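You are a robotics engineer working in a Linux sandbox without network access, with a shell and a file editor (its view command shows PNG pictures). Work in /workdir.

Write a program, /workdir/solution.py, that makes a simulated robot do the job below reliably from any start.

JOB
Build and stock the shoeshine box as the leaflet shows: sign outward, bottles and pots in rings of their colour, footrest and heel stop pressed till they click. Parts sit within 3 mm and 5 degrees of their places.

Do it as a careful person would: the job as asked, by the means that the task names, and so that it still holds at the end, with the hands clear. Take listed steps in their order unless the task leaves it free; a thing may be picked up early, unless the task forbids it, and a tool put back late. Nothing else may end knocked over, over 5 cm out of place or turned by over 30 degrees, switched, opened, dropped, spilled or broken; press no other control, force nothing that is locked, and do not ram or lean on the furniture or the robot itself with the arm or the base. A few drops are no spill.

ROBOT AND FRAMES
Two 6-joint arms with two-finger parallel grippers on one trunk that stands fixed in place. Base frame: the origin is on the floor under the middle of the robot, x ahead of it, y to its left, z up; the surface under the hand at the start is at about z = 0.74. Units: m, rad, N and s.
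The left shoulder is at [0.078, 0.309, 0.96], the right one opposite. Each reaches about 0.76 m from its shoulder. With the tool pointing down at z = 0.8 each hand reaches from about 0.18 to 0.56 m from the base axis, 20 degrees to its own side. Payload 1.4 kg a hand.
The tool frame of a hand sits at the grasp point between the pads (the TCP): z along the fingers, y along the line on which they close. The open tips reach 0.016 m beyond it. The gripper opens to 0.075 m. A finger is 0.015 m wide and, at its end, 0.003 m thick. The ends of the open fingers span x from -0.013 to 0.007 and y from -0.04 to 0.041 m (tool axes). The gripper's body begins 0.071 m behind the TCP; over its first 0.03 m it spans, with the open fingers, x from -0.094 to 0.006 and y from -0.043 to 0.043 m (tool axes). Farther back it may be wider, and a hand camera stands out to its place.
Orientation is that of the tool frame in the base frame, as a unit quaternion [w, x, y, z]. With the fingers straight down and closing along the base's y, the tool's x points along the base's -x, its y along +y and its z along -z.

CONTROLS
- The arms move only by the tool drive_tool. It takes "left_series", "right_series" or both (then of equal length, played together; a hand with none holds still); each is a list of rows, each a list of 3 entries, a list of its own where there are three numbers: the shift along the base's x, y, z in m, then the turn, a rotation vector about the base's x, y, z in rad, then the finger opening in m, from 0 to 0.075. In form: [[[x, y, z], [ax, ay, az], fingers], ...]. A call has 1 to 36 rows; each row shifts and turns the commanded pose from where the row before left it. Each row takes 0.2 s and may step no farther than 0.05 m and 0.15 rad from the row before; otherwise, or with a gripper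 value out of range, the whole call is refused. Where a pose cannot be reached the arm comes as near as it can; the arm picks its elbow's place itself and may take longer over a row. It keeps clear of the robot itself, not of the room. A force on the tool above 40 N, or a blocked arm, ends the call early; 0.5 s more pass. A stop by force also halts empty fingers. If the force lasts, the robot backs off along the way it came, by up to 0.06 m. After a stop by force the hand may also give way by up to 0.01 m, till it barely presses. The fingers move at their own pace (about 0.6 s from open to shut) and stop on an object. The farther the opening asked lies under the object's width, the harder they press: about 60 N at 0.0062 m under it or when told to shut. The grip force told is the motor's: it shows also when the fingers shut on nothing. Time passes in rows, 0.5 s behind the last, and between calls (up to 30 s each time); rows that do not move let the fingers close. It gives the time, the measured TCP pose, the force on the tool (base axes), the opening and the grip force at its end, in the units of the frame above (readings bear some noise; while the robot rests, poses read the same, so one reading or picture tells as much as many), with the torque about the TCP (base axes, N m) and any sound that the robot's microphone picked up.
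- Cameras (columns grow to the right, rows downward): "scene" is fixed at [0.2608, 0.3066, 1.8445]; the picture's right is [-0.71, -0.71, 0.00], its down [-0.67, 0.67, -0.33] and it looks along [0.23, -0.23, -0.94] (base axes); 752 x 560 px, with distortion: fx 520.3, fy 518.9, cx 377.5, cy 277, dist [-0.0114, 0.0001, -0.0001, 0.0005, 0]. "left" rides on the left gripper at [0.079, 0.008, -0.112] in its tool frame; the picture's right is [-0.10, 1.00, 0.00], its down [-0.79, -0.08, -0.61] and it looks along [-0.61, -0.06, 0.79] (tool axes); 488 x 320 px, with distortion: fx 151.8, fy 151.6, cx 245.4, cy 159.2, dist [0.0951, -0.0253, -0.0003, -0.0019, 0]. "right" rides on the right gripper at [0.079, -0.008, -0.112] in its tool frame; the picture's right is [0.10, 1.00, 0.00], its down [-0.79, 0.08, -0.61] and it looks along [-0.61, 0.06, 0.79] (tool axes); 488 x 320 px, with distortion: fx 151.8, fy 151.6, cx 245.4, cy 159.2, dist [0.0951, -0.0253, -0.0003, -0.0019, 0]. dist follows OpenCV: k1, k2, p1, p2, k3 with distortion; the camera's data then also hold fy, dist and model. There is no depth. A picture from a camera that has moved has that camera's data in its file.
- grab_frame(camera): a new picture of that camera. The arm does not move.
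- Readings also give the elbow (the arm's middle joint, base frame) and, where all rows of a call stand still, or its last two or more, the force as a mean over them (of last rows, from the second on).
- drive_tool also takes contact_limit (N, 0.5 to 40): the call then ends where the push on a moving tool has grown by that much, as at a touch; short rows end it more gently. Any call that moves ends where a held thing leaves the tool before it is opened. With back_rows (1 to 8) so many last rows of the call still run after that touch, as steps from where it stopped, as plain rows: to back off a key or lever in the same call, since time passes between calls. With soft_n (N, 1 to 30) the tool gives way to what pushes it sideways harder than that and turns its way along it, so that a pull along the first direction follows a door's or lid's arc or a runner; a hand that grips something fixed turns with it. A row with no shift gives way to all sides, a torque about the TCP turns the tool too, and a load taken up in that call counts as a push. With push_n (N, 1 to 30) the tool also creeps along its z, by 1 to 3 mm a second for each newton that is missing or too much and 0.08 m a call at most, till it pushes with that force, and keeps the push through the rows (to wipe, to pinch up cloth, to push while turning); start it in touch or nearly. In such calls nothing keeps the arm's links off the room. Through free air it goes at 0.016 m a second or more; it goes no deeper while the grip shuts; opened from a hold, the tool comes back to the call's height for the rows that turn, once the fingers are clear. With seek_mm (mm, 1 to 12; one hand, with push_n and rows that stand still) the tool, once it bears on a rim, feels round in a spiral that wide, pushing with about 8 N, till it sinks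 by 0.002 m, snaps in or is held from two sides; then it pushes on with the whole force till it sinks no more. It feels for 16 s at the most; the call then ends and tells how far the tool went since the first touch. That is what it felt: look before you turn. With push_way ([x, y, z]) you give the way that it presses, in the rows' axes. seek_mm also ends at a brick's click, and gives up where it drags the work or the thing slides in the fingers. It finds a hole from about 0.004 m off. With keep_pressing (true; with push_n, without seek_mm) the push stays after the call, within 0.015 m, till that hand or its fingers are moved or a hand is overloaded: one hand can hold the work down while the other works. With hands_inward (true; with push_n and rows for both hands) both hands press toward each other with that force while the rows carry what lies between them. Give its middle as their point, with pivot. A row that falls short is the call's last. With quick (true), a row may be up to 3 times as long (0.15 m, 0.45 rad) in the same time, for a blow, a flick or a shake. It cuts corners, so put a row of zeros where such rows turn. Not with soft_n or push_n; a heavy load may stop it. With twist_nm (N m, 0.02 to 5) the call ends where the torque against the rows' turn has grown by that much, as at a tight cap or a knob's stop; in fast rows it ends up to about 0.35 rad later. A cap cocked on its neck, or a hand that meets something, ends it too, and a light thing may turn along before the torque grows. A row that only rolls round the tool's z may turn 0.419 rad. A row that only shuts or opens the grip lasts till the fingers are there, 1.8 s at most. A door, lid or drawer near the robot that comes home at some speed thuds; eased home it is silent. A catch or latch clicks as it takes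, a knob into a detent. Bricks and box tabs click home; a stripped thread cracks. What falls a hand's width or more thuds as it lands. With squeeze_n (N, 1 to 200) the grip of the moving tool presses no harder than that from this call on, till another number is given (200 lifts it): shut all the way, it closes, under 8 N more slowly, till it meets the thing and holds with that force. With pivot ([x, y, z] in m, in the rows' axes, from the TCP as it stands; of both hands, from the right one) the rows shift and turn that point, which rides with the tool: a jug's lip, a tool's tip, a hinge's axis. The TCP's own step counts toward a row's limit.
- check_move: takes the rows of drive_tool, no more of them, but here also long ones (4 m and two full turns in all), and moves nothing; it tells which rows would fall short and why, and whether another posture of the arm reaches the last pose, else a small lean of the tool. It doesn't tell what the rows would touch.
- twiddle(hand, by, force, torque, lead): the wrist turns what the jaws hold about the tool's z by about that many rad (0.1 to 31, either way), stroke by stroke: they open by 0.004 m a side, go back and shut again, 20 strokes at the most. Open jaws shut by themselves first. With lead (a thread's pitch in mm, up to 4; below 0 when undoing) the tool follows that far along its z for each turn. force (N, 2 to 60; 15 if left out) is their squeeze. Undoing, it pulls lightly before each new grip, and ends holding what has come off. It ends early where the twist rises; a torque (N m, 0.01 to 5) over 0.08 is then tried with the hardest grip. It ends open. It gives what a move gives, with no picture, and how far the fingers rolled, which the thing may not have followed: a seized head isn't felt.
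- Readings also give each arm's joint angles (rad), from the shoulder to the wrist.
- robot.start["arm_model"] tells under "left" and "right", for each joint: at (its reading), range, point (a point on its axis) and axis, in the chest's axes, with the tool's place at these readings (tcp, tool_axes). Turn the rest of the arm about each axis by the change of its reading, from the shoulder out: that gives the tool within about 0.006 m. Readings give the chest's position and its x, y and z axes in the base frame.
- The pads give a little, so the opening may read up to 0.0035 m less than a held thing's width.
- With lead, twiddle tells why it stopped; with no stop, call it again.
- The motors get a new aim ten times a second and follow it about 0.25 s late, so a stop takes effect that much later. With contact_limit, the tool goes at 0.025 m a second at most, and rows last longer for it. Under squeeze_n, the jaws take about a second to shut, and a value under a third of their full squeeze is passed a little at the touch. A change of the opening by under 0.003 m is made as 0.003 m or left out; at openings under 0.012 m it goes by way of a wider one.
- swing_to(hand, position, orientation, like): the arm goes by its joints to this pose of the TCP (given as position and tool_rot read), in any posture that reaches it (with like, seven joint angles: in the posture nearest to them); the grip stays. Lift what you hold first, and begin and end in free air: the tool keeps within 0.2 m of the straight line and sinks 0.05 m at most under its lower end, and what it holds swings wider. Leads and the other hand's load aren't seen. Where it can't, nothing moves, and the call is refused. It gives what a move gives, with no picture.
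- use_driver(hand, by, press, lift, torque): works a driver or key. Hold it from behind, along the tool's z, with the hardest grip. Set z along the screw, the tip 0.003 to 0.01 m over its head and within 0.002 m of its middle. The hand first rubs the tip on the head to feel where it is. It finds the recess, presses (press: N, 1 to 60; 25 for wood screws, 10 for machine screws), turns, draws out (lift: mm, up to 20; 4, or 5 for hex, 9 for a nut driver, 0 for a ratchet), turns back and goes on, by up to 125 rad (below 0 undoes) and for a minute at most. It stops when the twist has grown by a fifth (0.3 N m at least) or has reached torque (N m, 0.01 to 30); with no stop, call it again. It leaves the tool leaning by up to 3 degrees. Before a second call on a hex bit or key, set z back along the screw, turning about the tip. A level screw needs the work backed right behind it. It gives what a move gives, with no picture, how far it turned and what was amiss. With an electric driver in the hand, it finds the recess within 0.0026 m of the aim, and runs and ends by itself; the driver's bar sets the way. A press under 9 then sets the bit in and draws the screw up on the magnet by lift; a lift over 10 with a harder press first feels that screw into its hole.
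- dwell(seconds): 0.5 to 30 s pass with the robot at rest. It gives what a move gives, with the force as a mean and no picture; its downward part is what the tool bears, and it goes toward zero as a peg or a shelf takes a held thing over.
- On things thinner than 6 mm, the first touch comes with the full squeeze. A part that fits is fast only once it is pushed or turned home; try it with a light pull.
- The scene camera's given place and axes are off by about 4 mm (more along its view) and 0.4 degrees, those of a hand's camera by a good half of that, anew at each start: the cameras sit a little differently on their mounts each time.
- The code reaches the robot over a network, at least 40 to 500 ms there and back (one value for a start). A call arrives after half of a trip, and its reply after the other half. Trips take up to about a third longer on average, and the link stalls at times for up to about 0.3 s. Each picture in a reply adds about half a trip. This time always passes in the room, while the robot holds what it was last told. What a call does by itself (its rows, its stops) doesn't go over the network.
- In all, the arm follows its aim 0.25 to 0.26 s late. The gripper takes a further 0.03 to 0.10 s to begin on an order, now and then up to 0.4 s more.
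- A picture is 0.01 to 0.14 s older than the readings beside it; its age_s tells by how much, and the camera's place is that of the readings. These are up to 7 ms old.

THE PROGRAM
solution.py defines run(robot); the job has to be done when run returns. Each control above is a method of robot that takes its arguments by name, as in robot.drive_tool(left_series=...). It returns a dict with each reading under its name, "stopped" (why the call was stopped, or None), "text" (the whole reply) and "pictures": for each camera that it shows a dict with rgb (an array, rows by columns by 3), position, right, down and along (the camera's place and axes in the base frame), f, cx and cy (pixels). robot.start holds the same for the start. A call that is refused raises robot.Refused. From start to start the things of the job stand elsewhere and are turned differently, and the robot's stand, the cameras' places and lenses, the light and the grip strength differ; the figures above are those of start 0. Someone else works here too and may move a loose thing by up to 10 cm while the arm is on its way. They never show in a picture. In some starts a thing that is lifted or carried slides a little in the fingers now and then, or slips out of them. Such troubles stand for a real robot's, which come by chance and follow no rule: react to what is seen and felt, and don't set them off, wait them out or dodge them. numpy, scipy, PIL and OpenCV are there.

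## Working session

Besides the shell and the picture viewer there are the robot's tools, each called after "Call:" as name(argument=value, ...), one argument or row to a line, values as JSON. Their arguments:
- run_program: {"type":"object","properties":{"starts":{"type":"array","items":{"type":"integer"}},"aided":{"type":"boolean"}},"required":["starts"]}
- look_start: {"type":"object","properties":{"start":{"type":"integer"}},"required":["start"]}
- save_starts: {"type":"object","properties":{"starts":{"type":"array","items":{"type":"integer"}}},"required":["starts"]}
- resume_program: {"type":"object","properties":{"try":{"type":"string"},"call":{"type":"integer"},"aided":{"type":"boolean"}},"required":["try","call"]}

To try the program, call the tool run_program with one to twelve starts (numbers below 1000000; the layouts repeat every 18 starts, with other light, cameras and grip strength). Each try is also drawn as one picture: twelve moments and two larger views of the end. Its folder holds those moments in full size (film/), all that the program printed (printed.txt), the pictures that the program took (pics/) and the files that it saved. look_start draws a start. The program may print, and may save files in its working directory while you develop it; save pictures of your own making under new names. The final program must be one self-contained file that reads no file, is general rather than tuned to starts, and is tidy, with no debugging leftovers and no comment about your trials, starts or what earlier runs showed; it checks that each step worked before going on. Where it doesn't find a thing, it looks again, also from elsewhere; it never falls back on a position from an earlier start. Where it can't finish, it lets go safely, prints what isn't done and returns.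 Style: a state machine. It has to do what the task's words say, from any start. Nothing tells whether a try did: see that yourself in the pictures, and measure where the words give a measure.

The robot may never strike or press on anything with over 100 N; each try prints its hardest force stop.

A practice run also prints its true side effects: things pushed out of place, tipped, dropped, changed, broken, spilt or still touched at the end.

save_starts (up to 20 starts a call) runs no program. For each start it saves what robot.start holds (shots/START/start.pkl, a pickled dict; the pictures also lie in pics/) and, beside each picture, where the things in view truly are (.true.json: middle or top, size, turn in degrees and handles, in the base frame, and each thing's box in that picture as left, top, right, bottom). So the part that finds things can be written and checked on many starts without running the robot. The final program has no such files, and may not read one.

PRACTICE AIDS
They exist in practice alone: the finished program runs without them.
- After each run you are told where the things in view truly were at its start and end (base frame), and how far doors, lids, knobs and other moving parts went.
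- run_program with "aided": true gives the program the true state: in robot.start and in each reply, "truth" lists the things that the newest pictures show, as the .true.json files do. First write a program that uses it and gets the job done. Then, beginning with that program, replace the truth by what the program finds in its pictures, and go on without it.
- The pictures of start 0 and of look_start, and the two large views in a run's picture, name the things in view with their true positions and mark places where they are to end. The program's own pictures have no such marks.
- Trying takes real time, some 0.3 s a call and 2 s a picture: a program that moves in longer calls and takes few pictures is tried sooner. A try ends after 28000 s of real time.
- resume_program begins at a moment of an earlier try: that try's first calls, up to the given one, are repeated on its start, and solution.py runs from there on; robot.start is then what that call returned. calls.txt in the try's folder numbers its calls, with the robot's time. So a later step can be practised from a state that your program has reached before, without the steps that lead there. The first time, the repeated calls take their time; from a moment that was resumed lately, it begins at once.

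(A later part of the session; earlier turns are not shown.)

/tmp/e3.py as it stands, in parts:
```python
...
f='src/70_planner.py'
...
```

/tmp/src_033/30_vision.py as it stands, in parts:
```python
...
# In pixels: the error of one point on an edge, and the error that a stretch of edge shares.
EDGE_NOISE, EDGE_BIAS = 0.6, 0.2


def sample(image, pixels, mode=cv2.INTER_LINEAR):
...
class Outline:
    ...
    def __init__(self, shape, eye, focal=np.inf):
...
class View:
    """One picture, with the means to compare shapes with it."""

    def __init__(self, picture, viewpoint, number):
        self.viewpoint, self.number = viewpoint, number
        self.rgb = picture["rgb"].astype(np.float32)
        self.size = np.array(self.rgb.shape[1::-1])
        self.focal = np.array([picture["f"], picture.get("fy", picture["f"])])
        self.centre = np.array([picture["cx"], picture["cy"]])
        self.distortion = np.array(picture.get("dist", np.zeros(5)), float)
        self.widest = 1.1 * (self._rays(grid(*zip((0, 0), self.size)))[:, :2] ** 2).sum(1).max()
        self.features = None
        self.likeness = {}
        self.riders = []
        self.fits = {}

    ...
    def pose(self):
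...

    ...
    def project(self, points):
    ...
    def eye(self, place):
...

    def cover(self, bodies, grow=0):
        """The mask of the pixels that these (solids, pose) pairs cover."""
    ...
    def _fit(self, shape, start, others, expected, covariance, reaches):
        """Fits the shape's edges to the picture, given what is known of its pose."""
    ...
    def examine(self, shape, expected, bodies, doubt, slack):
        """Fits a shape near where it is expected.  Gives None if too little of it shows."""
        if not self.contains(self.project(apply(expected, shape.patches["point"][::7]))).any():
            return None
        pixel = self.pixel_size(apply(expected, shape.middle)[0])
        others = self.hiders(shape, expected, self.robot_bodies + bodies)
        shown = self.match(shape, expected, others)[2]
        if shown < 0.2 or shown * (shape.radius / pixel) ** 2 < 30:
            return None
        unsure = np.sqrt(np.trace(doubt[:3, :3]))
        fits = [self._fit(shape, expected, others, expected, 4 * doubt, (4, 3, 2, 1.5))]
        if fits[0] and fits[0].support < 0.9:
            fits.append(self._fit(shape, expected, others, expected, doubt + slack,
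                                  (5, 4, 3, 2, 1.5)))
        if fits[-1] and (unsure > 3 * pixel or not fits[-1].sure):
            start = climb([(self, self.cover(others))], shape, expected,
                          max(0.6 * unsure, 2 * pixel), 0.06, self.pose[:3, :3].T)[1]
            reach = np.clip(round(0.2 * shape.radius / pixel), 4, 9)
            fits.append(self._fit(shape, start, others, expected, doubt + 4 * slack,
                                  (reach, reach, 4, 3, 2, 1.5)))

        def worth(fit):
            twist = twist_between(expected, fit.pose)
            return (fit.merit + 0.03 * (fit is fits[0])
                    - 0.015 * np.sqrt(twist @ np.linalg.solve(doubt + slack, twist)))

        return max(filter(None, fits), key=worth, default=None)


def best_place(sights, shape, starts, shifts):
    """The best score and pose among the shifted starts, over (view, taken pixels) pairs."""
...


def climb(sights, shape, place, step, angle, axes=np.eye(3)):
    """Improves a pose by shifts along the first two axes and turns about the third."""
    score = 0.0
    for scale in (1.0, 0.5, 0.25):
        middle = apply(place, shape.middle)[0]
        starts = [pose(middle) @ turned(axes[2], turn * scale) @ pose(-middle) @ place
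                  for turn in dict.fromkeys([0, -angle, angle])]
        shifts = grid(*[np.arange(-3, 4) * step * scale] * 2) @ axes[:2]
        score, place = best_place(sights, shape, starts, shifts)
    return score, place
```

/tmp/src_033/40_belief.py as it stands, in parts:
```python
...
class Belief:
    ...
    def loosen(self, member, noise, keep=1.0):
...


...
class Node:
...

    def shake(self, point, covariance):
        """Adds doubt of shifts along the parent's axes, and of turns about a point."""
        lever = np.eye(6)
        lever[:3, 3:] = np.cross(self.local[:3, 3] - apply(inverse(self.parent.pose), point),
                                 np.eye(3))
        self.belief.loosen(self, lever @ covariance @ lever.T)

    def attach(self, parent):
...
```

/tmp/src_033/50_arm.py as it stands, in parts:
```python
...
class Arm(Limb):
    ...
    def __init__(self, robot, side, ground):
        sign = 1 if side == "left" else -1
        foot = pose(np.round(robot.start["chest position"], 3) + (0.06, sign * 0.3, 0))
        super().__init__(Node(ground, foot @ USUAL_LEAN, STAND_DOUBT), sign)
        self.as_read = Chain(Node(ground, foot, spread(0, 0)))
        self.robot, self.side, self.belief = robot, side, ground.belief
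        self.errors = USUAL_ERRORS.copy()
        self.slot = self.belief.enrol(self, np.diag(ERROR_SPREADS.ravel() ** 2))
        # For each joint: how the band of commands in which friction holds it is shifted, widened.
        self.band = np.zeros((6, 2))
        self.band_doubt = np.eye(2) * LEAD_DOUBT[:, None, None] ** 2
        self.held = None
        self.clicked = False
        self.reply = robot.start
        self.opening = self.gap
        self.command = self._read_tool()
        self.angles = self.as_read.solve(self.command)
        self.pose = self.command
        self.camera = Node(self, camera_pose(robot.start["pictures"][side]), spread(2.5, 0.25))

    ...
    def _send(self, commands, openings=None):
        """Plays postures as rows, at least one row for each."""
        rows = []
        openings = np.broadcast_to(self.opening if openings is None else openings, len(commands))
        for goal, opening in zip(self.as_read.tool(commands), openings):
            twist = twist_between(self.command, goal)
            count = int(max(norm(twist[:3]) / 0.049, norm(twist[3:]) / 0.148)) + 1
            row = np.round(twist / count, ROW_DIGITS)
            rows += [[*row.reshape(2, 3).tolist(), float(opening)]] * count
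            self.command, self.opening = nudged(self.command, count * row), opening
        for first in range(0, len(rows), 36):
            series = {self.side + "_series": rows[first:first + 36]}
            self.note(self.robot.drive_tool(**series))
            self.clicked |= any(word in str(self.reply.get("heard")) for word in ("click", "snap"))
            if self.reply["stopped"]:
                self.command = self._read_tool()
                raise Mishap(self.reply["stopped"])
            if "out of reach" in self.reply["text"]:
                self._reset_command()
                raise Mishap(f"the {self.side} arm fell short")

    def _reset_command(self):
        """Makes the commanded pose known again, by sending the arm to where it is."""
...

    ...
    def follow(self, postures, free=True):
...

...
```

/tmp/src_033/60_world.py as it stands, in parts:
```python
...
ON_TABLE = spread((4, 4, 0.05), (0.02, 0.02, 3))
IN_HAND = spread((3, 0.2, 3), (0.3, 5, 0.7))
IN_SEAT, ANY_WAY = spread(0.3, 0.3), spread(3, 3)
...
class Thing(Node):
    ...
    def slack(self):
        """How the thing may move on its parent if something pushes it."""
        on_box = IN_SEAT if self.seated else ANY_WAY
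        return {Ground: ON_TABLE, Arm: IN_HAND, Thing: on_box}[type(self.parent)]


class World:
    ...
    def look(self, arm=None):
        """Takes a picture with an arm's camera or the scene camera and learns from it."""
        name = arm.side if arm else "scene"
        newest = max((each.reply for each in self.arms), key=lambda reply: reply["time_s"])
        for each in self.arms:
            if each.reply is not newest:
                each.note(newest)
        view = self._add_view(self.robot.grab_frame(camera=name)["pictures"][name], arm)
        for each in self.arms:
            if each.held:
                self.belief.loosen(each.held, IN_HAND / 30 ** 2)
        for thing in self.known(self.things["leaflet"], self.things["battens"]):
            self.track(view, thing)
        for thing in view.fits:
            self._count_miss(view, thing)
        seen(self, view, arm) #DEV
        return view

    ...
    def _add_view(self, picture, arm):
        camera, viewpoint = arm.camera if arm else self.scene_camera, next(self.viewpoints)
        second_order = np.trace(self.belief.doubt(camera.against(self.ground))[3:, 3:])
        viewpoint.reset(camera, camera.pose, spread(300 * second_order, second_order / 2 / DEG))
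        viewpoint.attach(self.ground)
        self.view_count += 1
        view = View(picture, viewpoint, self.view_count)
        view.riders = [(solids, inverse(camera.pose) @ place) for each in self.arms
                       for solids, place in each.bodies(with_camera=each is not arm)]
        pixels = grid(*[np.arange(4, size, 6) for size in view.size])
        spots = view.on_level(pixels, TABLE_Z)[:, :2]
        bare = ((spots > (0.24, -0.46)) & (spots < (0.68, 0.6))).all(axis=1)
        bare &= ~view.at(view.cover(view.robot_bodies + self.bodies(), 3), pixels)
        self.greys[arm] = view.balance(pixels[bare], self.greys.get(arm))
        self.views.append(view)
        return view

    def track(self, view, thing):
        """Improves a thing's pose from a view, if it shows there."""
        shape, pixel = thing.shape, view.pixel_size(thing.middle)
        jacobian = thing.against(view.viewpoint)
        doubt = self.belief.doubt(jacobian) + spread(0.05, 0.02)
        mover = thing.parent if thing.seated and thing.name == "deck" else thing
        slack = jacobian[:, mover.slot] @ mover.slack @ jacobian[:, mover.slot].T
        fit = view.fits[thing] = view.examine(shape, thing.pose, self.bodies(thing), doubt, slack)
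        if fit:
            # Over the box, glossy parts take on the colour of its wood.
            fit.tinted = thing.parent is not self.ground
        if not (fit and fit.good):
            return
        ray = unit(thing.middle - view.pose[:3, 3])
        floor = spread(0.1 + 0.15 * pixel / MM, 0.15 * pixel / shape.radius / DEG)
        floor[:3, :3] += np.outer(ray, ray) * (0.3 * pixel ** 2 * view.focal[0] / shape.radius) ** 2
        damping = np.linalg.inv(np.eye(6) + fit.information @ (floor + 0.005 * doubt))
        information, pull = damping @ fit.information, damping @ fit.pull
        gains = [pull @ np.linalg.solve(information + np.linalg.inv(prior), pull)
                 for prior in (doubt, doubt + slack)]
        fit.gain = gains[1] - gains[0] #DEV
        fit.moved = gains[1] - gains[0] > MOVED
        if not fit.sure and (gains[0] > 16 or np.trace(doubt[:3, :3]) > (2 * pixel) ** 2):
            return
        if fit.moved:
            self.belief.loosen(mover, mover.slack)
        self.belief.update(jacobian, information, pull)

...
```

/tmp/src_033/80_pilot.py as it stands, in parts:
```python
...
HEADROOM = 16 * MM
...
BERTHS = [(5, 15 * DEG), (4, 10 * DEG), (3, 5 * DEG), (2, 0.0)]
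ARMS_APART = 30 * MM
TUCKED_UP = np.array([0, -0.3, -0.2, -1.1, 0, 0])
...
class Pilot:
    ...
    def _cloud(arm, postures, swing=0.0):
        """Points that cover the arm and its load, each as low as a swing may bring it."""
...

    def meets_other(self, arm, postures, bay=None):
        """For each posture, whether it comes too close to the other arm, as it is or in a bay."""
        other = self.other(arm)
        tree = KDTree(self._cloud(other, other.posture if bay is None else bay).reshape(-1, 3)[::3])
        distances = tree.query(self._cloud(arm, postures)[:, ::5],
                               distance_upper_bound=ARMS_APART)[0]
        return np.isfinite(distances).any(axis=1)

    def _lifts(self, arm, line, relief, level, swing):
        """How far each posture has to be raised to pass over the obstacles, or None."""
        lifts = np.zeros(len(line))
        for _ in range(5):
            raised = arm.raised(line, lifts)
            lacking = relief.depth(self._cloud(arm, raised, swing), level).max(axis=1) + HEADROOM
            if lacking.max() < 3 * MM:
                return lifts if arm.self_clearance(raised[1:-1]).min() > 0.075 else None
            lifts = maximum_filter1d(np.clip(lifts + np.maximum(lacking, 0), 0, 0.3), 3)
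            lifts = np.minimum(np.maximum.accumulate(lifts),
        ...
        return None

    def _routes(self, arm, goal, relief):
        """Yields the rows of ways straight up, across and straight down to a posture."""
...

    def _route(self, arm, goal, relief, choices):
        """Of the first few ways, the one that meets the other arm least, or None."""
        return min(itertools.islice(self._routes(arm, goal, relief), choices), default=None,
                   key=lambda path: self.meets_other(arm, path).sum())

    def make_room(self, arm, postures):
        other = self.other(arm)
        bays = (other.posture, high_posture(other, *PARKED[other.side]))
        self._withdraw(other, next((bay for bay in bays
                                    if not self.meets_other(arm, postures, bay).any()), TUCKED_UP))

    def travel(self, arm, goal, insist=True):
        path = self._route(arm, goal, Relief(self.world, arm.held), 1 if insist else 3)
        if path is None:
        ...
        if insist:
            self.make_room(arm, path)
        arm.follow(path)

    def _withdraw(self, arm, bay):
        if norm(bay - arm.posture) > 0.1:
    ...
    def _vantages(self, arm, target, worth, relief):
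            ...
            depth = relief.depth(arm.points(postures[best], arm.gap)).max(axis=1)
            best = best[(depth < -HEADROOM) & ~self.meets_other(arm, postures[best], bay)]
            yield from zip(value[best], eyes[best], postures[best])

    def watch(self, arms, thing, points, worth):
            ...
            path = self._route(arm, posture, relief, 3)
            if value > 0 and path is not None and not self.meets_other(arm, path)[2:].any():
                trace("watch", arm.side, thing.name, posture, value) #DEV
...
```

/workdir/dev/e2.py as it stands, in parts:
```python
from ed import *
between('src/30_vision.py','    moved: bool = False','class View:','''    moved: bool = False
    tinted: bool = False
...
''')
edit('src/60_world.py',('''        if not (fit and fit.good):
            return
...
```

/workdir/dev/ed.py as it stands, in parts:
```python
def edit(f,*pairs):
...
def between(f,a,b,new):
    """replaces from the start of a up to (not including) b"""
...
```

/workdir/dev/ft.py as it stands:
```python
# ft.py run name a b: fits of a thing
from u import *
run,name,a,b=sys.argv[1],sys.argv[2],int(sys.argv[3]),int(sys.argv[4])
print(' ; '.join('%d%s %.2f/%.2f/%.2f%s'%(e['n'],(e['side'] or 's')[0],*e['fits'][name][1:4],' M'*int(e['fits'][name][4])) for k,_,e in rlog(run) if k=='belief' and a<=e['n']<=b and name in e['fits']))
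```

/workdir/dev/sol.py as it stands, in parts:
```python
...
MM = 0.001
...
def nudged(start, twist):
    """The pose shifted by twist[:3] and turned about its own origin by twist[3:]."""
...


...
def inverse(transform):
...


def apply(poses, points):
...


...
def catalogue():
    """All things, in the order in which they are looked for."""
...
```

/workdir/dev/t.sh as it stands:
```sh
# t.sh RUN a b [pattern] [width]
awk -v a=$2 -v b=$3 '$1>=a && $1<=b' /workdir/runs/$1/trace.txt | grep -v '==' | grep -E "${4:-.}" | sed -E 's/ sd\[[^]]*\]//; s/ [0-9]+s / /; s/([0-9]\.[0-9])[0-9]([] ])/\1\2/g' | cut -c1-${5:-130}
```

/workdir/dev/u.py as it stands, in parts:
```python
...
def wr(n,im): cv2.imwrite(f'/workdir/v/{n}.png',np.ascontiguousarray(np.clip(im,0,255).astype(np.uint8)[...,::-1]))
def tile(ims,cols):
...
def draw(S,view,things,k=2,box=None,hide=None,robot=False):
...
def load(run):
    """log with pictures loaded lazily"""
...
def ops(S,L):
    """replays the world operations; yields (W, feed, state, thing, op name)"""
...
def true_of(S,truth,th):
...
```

View /workdir/v/ov.png

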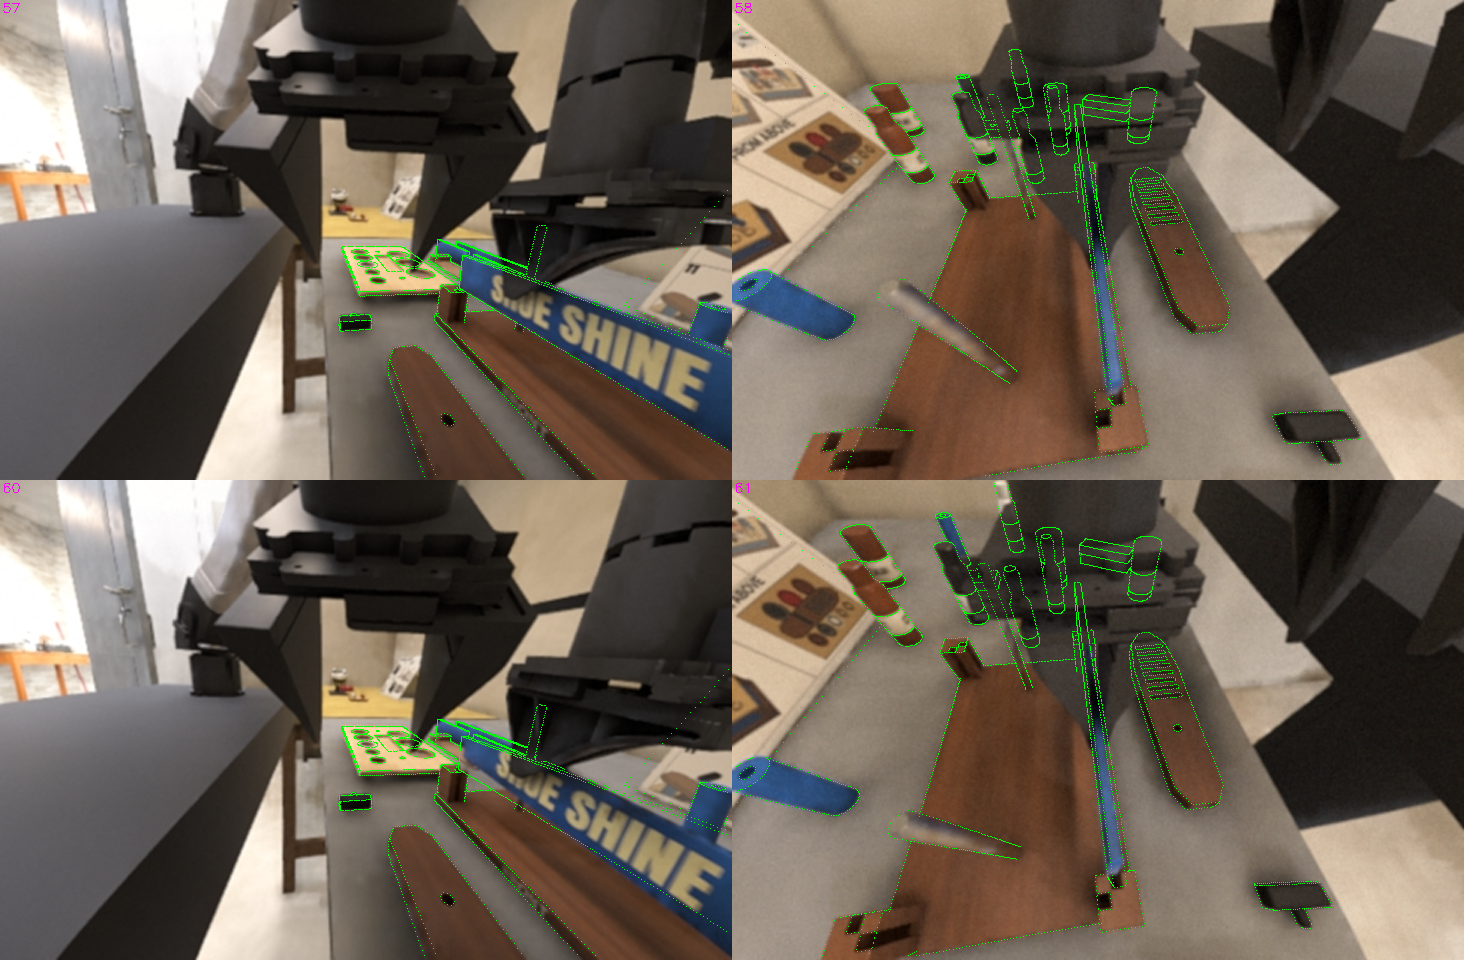

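```bash
cd /workdir/dev && export OMP_NUM_THREADS=1 OPENBLAS_NUM_THREADS=1; python - <<'EOF'
from ed import *
between('src/80_pilot.py','    def meets_other(','    def _lifts(','''    def apart(self, arm, postures, bay=None):
        """For each posture, how far it stays from the other arm, as that is or in a bay."""
        other = self.other(arm)
        tree = KDTree(self._cloud(other, other.posture if bay is None else bay).reshape(-1, 3)[::2])
        cloud = self._cloud(arm, postures)[:, ::1 + len(postures) // 100]
        return np.minimum(tree.query(cloud, distance_upper_bound=WELL_APART)[0].min(1), WELL_APART)

''')
between('src/80_pilot.py','    def _route(','    def make_room(','''    def _route(self, arm, goal, relief, choices):
        """Of the first few ways, the one farthest from the other arm; after a balk, the next."""
        paths = sorted(itertools.islice(self._routes(arm, goal, relief), choices + arm.balks),
                       key=lambda path: ((WELL_APART - self.apart(arm, path)) ** 8).sum())
        return paths[arm.balks % len(paths)] if paths else None

''')
edit('src/80_pilot.py',
('ARMS_APART = 30 * MM','JUST_APART, WELL_APART = 28 * MM, 60 * MM'),
('if not self.meets_other(arm, postures, bay).any()), TUCKED_UP))','if self.apart(arm, postures, bay).min() > JUST_APART),\n                                   TUCKED_UP))'),
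('''            best = best[(depth < -HEADROOM) & ~self.meets_other(arm, postures[best], bay)]
            yield from zip(value[best], eyes[best], postures[best])
''','''            apart = self.apart(arm, postures[best], bay)
            value[best] *= np.sqrt(apart / WELL_APART)
            best = best[(depth < -HEADROOM) & (apart > JUST_APART)]
            yield from zip(value[best], eyes[best], postures[best])
'''),
('not self.meets_other(arm, path)[2:].any():','all(self.apart(arm, path)[2:] > JUST_APART):'),
('1 if insist else 3)','1 if insist else 4)'),
('''            self.make_room(arm, path)
        arm.follow(path)
''','''            self.make_room(arm, path)
        arm.follow(path)
        arm.balks = 0
'''))
edit('src/50_arm.py',
('''        self.clicked = False
''','''        self.clicked = False
        self.balks = 0
'''),
('''                self._reset_command()
''','''                self.balks += 1
                self._reset_command()
'''))
edit('src/40_belief.py',
('''    def shake(self, point, covariance):
        """Adds doubt of shifts along the parent's axes, and of turns about a point."""
        lever = np.eye(6)
        lever[:3, 3:] = np.cross(self.local[:3, 3] - apply(inverse(self.parent.pose), point),
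                                 np.eye(3))
        self.belief.loosen(self, lever @ covariance @ lever.T)
''','''    def about(self, point, covariance):
        """The doubt that comes of shifts along the parent's axes, and of turns about a point."""
        lever = np.eye(6)
        lever[:3, 3:] = np.cross(self.local[:3, 3] - apply(inverse(self.parent.pose), point),
                                 np.eye(3))
        return lever @ covariance @ lever.T

    def shake(self, point, covariance):
        self.belief.loosen(self, self.about(point, covariance))
'''))
edit('src/60_world.py',
('''        on_box = IN_SEAT if self.seated else ANY_WAY
        return {Ground: ON_TABLE, Arm: IN_HAND, Thing: on_box}[type(self.parent)]
''','''        if isinstance(self.parent, Arm):
            return self.about(self.parent.pose[:3, 3], IN_HAND)
        return ON_TABLE if isinstance(self.parent, Ground) else IN_SEAT if self.seated else ANY_WAY
'''),
('''self.belief.loosen(each.held, IN_HAND / 30 ** 2)''','''self.belief.loosen(each.held, each.held.slack / 30 ** 2)'''),
('''        fit = view.fits[thing] = view.examine(''','''        if "panel" in thing.name and thing.parent is view.arm:
            # The hand that holds a panel sees it edge on, and cannot tell whether it has swung.
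            slack *= 0
        fit = view.fits[thing] = view.examine('''),
('View(picture, viewpoint, self.view_count)','View(picture, viewpoint, self.view_count, arm)'))
edit('src/30_vision.py',
('''    def __init__(self, picture, viewpoint, number):
        self.viewpoint, self.number = viewpoint, number
''','''    def __init__(self, picture, viewpoint, number, arm=None):
        self.viewpoint, self.number, self.arm = viewpoint, number, arm
'''),
('''            start = climb([(self, self.cover(others))], shape, expected,
                          max(0.6 * unsure, 2 * pixel), 0.06, self.pose[:3, :3].T)[1]
            reach = np.clip(round(0.2 * shape.radius / pixel), 4, 9)
            fits.append(self._fit(shape, start, others, expected, doubt + 4 * slack,
                                  (reach, reach, 4, 3, 2, 1.5)))
''','''            sights = [(self, self.cover(others))]
            starts = [climb(sights, shape, expected, max(0.6 * unsure, 2 * pixel), 0.06,
                            self.pose[:3, :3].T)[1]]
            if shape.radius > LARGE and not fits[-1].good:
                starts.append(best_swing(sights, shape, expected, slack))
            reach = np.clip(round(0.2 * shape.radius / pixel), 4, 9)
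            fits += [self._fit(shape, start, others, expected, doubt + 4 * slack,
                               (reach, reach, 4, 3, 2, 1.5)) for start in starts]
'''),
('''EDGE_NOISE, EDGE_BIAS = 0.6, 0.2
''','''EDGE_NOISE, EDGE_BIAS = 0.6, 0.2
LARGE = 60 * MM
'''),
('''def climb(''','''def best_swing(sights, shape, place, slack):
    """The best pose along the way in which the shape moves most easily."""
    scale = np.repeat((1, shape.radius), 3)
    ways, variances = np.linalg.svd(slack * np.outer(scale, scale))[:2]
    twists = np.outer(np.linspace(-3, 3, 19), np.sqrt(variances[0]) * ways[:, 0] / scale)
    return best_place(sights, shape, [nudged(place, each) for each in twists], np.zeros((1, 3)))[1]


def climb('''))
EOF
grep -n meets_other ../src/*; cd ..; ./build.sh dev/rec.py dev/lim.py; cd dev; cat > rp.py <<'EOF'
# rp.py run a b name: replays the belief and prints fits and errors of a thing
from u import *; import sol as S
run,a,b,name=sys.argv[1],int(sys.argv[2]),int(sys.argv[3]),sys.argv[4]
if len(sys.argv)>5: exec(sys.argv[5])
for W,r,st,th,op in ops(S,load(run)):
    if r.n>b: break
    if r.n>=a and op in('look','confirm','take'):
        t=W.things[name]; v=W.views[-1]; f=v.fits.get(t); tr=true_of(S,r.truth,t); F=W.things['frame']; tf=true_of(S,r.truth,F)
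        e=(t.middle-tr['centre']-(F.middle-tf['centre'] if tf else 0))*1e3 if tr else ''
        print(r.n,st,v.arm and v.arm.side[0],f and '%.2f/%.2f/%.2f %s'%(f.support,f.fill,f.shown,'M'*int(f.moved)),e,'tilt %.1f'%np.degrees(np.arccos(min(1,t.pose[2,2]))),tr and tr['tilt'])
EOF
python rp.py 033_start66 50 82 "sign panel"; python -c "
import sol as S
print({k:round(v.shape.radius*1e3) for k,v in S.catalogue().items()})"; sed 's/slack \*= 0/pass/' sol.py > /tmp/sol.py; mkdir -p /tmp/x; cp /tmp/sol.py u.py rp.py /tmp/x/; cd /tmp/x;  python rp.py 033_start66 57 64 "sign panel"
```

```text
51 GRASP l 0.75/0.71/0.52  [-0.33  0.87 -0.1 ] tilt 0.3 0
53 CARRY l 0.81/0.80/0.45  [ 1.02 -0.51 -1.03] tilt 0.3 0
55 ALIGN r 0.85/0.80/0.73  [ 1.83 -0.06 -0.2 ] tilt 0.5 0
57 ALIGN r 0.78/0.80/0.72  [ 0.88 -0.4  -0.15] tilt 2.7 3
58 ALIGN l 0.59/0.69/0.49  [ 1.08  0.11 -0.43] tilt 2.7 3
60 ALIGN r 0.89/0.79/0.70  [ 0.4  -0.38  0.4 ] tilt 5.2 5
61 ALIGN l 0.52/0.72/0.49  [ 1.18 -0.    0.06] tilt 5.3 5
63 ALIGN r 0.88/0.78/0.71  [ 1.65  0.46 -0.06] tilt 6.2 6
64 ALIGN l 0.52/0.74/0.49  [ 1.78  0.28 -0.09] tilt 6.2 6
66 ALIGN r 0.88/0.77/0.72  [ 1.58 -0.24  0.02] tilt 6.3 6
67 ALIGN l 0.53/0.73/0.49  [ 1.61 -0.26 -0.05] tilt 6.4 6
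69 ALIGN r 0.87/0.78/0.71  [ 1.51 -0.02 -0.11] tilt 6.8 6
70 ALIGN l 0.47/0.72/0.49  [ 1.5  -0.02 -0.19] tilt 6.8 6
72 ENTER r 0.83/0.79/0.72  [ 1.93 -0.09 -0.65] tilt 2.5 2
73 ENTER l 0.43/0.72/0.48  [ 1.85 -0.42 -0.59] tilt 2.5 2
75 ENTER r 0.81/0.75/0.72  [ 1.98 -0.94 -0.33] tilt 2.8 4
76 ENTER l 0.69/0.66/0.47  [ 2.18 -1.12 -0.31] tilt 2.7 4
78 ENTER r 0.89/0.76/0.74  [ 2.18 -0.96 -0.13] tilt 2.1 3
79 ENTER l 0.50/0.66/0.47  [ 1.96 -1.08 -0.04] tilt 2.1 3
81 ENTER r 0.90/0.74/0.73  [ 1.29 -0.14 -0.21] tilt 1.5 2
82 ENTER l 0.53/0.67/0.46  [ 1.27 -0.2  -0.12] tilt 1.5 2
{'frame': 172, 'deck': 157, 'battens': 90, 'full rack': 142, 'rack': 104, 'sign panel': 115, 'long panel': 115, 'end panel 1': 68, 'end panel 2': 68, 'leaflet': 258, 'footrest': 117, 'red pot': 41, 'black pot': 41, 'brown pot': 41, 'brush': 54, 'brown bottle': 49, 'black bottle': 49, 'white bottle': 49, 'pillar 1': 37, 'pillar 2': 37, 'dauber 1': 49, 'dauber 2': 49, 'block': 34, 'heel stop': 24}
57 ALIGN r 0.77/0.80/0.72  [ 0.9  -0.42 -0.16] tilt 2.7 3
58 ALIGN l 0.59/0.69/0.49  [ 1.09  0.1  -0.43] tilt 2.7 3
60 ALIGN r 0.89/0.79/0.70  [ 0.4 -0.4  0.4] tilt 5.3 5
61 ALIGN l 0.52/0.72/0.49  [ 1.18 -0.01  0.06] tilt 5.3 5
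63 ALIGN r 0.87/0.78/0.71  [ 1.65  0.44 -0.06] tilt 6.2 6
64 ALIGN l 0.53/0.74/0.49  [ 1.79  0.28 -0.09] tilt 6.2 6
```

```bash
cd /workdir/dev && export OMP_NUM_THREADS=1 OPENBLAS_NUM_THREADS=1; cat > rq.py <<'EOF'
# rq.py run name k n...: replays the belief and draws a thing (raw and overlay)
from u import *; import sol as S
run,name,k=sys.argv[1],sys.argv[2],float(sys.argv[3]); N=list(map(int,sys.argv[4:])); ims=[]
for W,r,st,th,op in ops(S,load(run)):
    if r.n>max(N): break
    if r.n in N and op in('look','confirm','take'):
        t=W.things[name]; v=W.views[-1]; px=v.project(S.apply(t.pose,t.shape.corners)); box=(*np.clip(px.min(0)-12,0,v.size),*np.clip(px.max(0)+12,0,v.size))
        ims+=[draw(S,v,[],k,box),draw(S,v,[t,W.things['frame']],k,box,W)]
wr('ov',tile(ims,max(1,min(len(ims),1600//max(i.shape[1] for i in ims)))))
EOF
python rq.py 033_start66 "sign panel" 4 51 53 58 70
```

```text
(no output)
```

View /workdir/v/ov.png

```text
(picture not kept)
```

```bash
cd /workdir/dev && export OMP_NUM_THREADS=1 OPENBLAS_NUM_THREADS=1; ./t.sh 033_start68 350 425 "" 170; python ov.py 033_start68 4 "black bottle" 378 381 392 394 396
```

```text
352 check [0.1 0.4 -0.3] [-0.1 -0.3 -0.0] fit 0.8 err[-0.9 0.1 1.0] tilt 0
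352 hop right True 1.5 black bottle [-0.9 -0.5 92.8] 20.00
357    view right brush 0.41/0.69/0.69, black bottle 0.41/0.74/1.00
357 grasp off [-0.7 2.5 -0.9] [0.6 -0.0 0.0]
359    view right brush 0.31/0.54/0.81, black bottle 0.40/0.74/1.00
359 grasp off [-0.4 0.5 -0.6] [0.0 -0.1 -0.0]
359 mishap the black bottle is not between the fingers
361    view right brush 0.31/0.53/0.80, black bottle 0.40/0.75/1.00
373 hop right True 1.7 black bottle [1.0 -0.3 92.8] -20.00
378 grasp off [-1.9 -0.6 -0.4] [0.0 0.3 0.1]
380 grasp off [-1.5 -0.1 -0.4] [0.2 0.2 0.1]
381 gap 21.8 22.00
382 carry cost 1.63
385    view right black bottle moved 0.79/0.64/0.80
385 align [20.4 -4.6 -4.6] [-2.9 -8.1 -0.1] 38.6 fit 0.7 err[-7.1 2.9 -0.3] tilt 1
387 align [-0.6 3.0 1.2] [-0.4 -0.8 0.0] 4.9 fit 0.8 err[-8.2 2.4 -2.6] tilt 10
389 align [0.2 1.6 1.7] [-0.2 -0.4 0.0] 2.0 fit 0.8 err[-8.3 2.9 -3.1] tilt 10
391 align [0.7 0.5 0.1] [0.0 0.0 0.0] 1.5 fit 0.8 err[-8.2 2.2 -3.5] tilt 11
393 entered 2.7 fit 0.8 err[-8.0 2.4 -3.2] tilt 11
395 watch left black bottle [0.2 -0.5 0.9 -0.6 -0.8 -1.2] 0.98
397    view left black bottle 0.35/0.28/0.88
397 align [2.9 5.1 1.6] [1.4 -1.0 0.0] 9.9 fit 0.3 err[-7.9 2.4 -3.0] tilt 11
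399    view left black bottle 0.55/0.24/0.86
400 align [-0.5 0.5 1.5] [0.2 -0.2 0.0] 1.3 fit 0.7 err[-8.2 2.1 -2.9] tilt 11
402    view left black bottle 0.57/0.20/0.83
403 entered 2.5 fit 0.8 err[-8.5 2.7 -3.0] tilt 11
405    view left black bottle 0.68/0.25/0.82
406 align [2.1 2.6 0.4] [1.3 -0.5 0.0] 6.0 fit 0.8 err[-8.0 2.0 -2.7] tilt 11
408    view left black bottle 0.52/0.29/0.86
409 align [-0.5 0.0 1.4] [0.4 0.2 0.0] 1.6 fit 0.8 err[-8.0 2.7 -2.8] tilt 12
411    view left black bottle 0.50/0.20/0.84
412 entered 2.4 fit 0.7 err[-8.4 2.2 -2.9] tilt 12
414    view left black bottle 0.64/0.30/0.85
415 align [-2.7 1.2 -4.0] [1.2 0.0 0.0] 6.4 fit 0.8 err[-8.0 2.8 -3.4] tilt 12
417    view left black bottle 0.56/0.23/0.83
418 align [-1.4 2.2 1.3] [0.4 0.3 0.0] 4.4 fit 0.8 err[-8.6 3.3 -2.6] tilt 12
420    view left black bottle 0.60/0.26/0.86
421 align [-0.0 0.2 -1.4] [-0.1 0.0 0.0] 1.4 fit 0.7 err[-7.6 2.7 -2.9] tilt 11
423    view left black bottle 0.41/0.25/0.86
424 entered 2.7 fit 0.8 err[-8.6 2.6 -3.2] tilt 11Traceback (most recent call last):
  File "/workdir/dev/ov.py", line 6, in <module>
    v,b,rep=bview(S,L,n); box=None
            ~~~~~^^^^^^^
  File "/workdir/dev/u.py", line 92, in bview
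    kw,rep=[(e[1],e[2]) for e in L if e[0]=='grab_frame' and e[2]['n']==n][0]
           ~~~~~~~~~~~~~~~~~~~~~~~~~~~~~~~~~~~~~~~~~~~~~~~~~~~~~~~~~~~~~~~^^^
IndexError: list index out of range
```

```bash
cd /workdir/dev && export OMP_NUM_THREADS=1 OPENBLAS_NUM_THREADS=1; python ft.py 033_start68 "black bottle" 350 400; python ov.py 033_start68 3.5 "black bottle" 355 357 359 380 382 385 391 397 399
```

```text
355r 0.72/0.88/1.00 ; 357r 0.41/0.74/1.00 ; 359r 0.40/0.74/1.00 ; 361r 0.40/0.75/1.00 ; 373r 0.91/0.94/1.00 ; 376r 0.77/0.96/0.94 ; 378r 0.82/0.96/0.96 ; 380r 0.80/0.96/0.96 ; 382r 0.83/0.98/0.78 ; 385r 0.79/0.64/0.80 M ; 387r 0.86/0.50/0.83 ; 389r 0.84/0.47/0.83 ; 391r 0.80/0.40/0.83 ; 393r 0.84/0.44/0.84 ; 395r 0.87/0.45/0.83 ; 397l 0.35/0.28/0.88 ; 399l 0.55/0.24/0.86 ; 400r 0.79/0.38/0.83
(880, 1290, 3)
```

View /workdir/v/ov.png

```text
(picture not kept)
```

```bash
cd /workdir/dev && export OMP_NUM_THREADS=1 OPENBLAS_NUM_THREADS=1; sed -n '100,152p' ../src/30_vision.py; cat jumps.py; cd ..; grep -h -A1 -E "view (left|right) .*moved" runs/033_start*/trace.txt runs/032_start*/trace.txt | grep -E "moved" | sed -E 's/^[0-9]+ [0-9]+s +view (left|right|None) //' | tr ',' '\n' | grep moved | sed -E 's/^ //; s/ moved.*//' | sort | uniq -c
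```

```text
    def _rays(self, pixels):
        ideal = ((np.array(pixels, float) - self.centre) / self.focal).reshape(-1, 1, 2)
        flat = cv2.undistortPoints(ideal, np.eye(3), self.distortion).reshape(-1, 2)
        return np.c_[flat, np.ones(len(flat))]

    def on_level(self, pixels, z):
        """Where the rays of these pixels come down on the level z."""
        rays = self._rays(pixels) @ self.pose[:3, :3].T
        return self.pose[:3, 3] + rays * (z - self.pose[2, 3]) / np.minimum(rays[:, 2:], -1e-3)

    def project(self, points):
        x, y, depth = np.moveaxis((points - self.pose[:3, 3]) @ self.pose[:3, :3], -1, 0)
        x, y = x / np.maximum(depth, 1e-3), y / np.maximum(depth, 1e-3)
        square = x * x + y * y
        share = self.widest / np.maximum(square, self.widest)
        square = square * share
        k1, k2, p1, p2, k3 = self.distortion
        gain = 1 + square * (k1 + square * (k2 + square * k3)) + 2 * share * (p1 * y + p2 * x)
        return np.stack([(x * gain + p2 * square) * self.focal[0] + self.centre[0],
                         (y * gain + p1 * square) * self.focal[1] + self.centre[1]], -1)

    def contains(self, pixels, border=2):
        inside = (pixels >= border) & (pixels <= self.size - 1 - border)
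        return inside[..., 0] & inside[..., 1]

    def at(self, image, pixels):
        index = np.clip(np.rint(pixels), 0, self.size - 1).astype(int)
        return image[index[..., 1], index[..., 0]]

    def pixel_size(self, point):
        return norm(point - self.pose[:3, 3]) / self.focal[0]

    def eye(self, place):
        return (self.pose[:3, 3] - place[:3, 3]) @ place[:3, :3]

    def cover(self, bodies, grow=0):
        """The mask of the pixels that these (solids, pose) pairs cover."""
        mask = np.zeros(self.rgb.shape[:2], np.uint8)
        for solids, place in bodies:
            for solid in solids:
                corners = apply(place, np.r_[solid.corners, solid.triangles.mean(axis=1)])
                corners = corners[(corners - self.pose[:3, 3]) @ self.pose[:3, 2] > 0.01]
                if len(corners) > 2:
                    pixels = np.rint(self.project(corners)).astype(np.int32)
                    cv2.fillConvexPoly(mask, cv2.convexHull(pixels), 1)
        return cv2.dilate(mask, np.ones((2 * grow + 1,) * 2, np.uint8)) > 0

    def balance(self, bare_table, usual):
        """Takes colour cast and shading from the pixels that show the table top."""
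        logs = np.log(cv2.GaussianBlur(self.rgb, (0, 0), 0.6) + 12)
        features = logs @ np.array([(1 / 3, 1, 0), (1 / 3, -1, -1), (1 / 3, 0, 1)], np.float32)
        greys = self.at(features, bare_table)
        grey = np.median(np.r_[greys, features[::99, 0]], axis=0) if usual is None else usual
# jumps of true places of things on the table, and fit statistics
from u import *; import glob, collections
st=collections.defaultdict(list)
for run in [r.split('/')[-1] for a in sys.argv[1:] for r in sorted(glob.glob(f'/workdir/runs/{a}_*'))]:
    last={}; out=[]; held=None; state=''
    for k,kw,e in rlog(run):
        if k=='trace': state=e['a'][1]; cur=e['a'][2]
        if k=='op' and e['name']=='take': last={n:v for n,v in last.items() if not e['args'][1][1].startswith(n)}; held=e['args'][1][1]
        if k=='op' and e['name'] in('leave','lose'): held=None
        if k=='grab_frame':
            names=[tname(t) for t in e.get('truth',[])]
            for t,n in zip(e.get('truth',[]),names):
                if n in('pillar','dauber','end panel') or held and held.startswith(n): continue
                if n in last and (d:=np.linalg.norm(np.subtract(t['centre'],last[n]['centre'])))>(.005 if n=='frame' else .015) and (t['centre'][2]<.79 and 'panel' not in n or n=='frame'): out.append('%s@%d %s:%s %dmm %d°'%(n,e['n'],state[:5],str(cur)[:9],d*1e3,t['yaw']-last[n]['yaw']))
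                last[n]=t
        if k=='belief' and run[4:] not in('start5','start42','start38','start39','start23'):
            for n,f in e['fits'].items():
                if f[3]>.5 and e['side']: st[n.rstrip(' 12')].append(f[1:3])
    if out: print(run[1:3]+run[9:],'; '.join(out[:4]))
for n,v in st.items():
    v=np.array(v); print(n,len(v),np.percentile(v[:,0],(2,10,50)).round(2),np.percentile(v[:,1],(2,10,50)).round(2))
     16 black bottle
      3 black pot
      7 block
      3 brush
     16 dauber 1
     11 dauber 2
     43 deck
     20 end panel 1
     18 end panel 2
     14 footrest
     12 frame
     11 heel stop
     14 long panel
      2 pillar 1
      6 pillar 2
    154 rack
     15 sign panel
     10 white bottle
```

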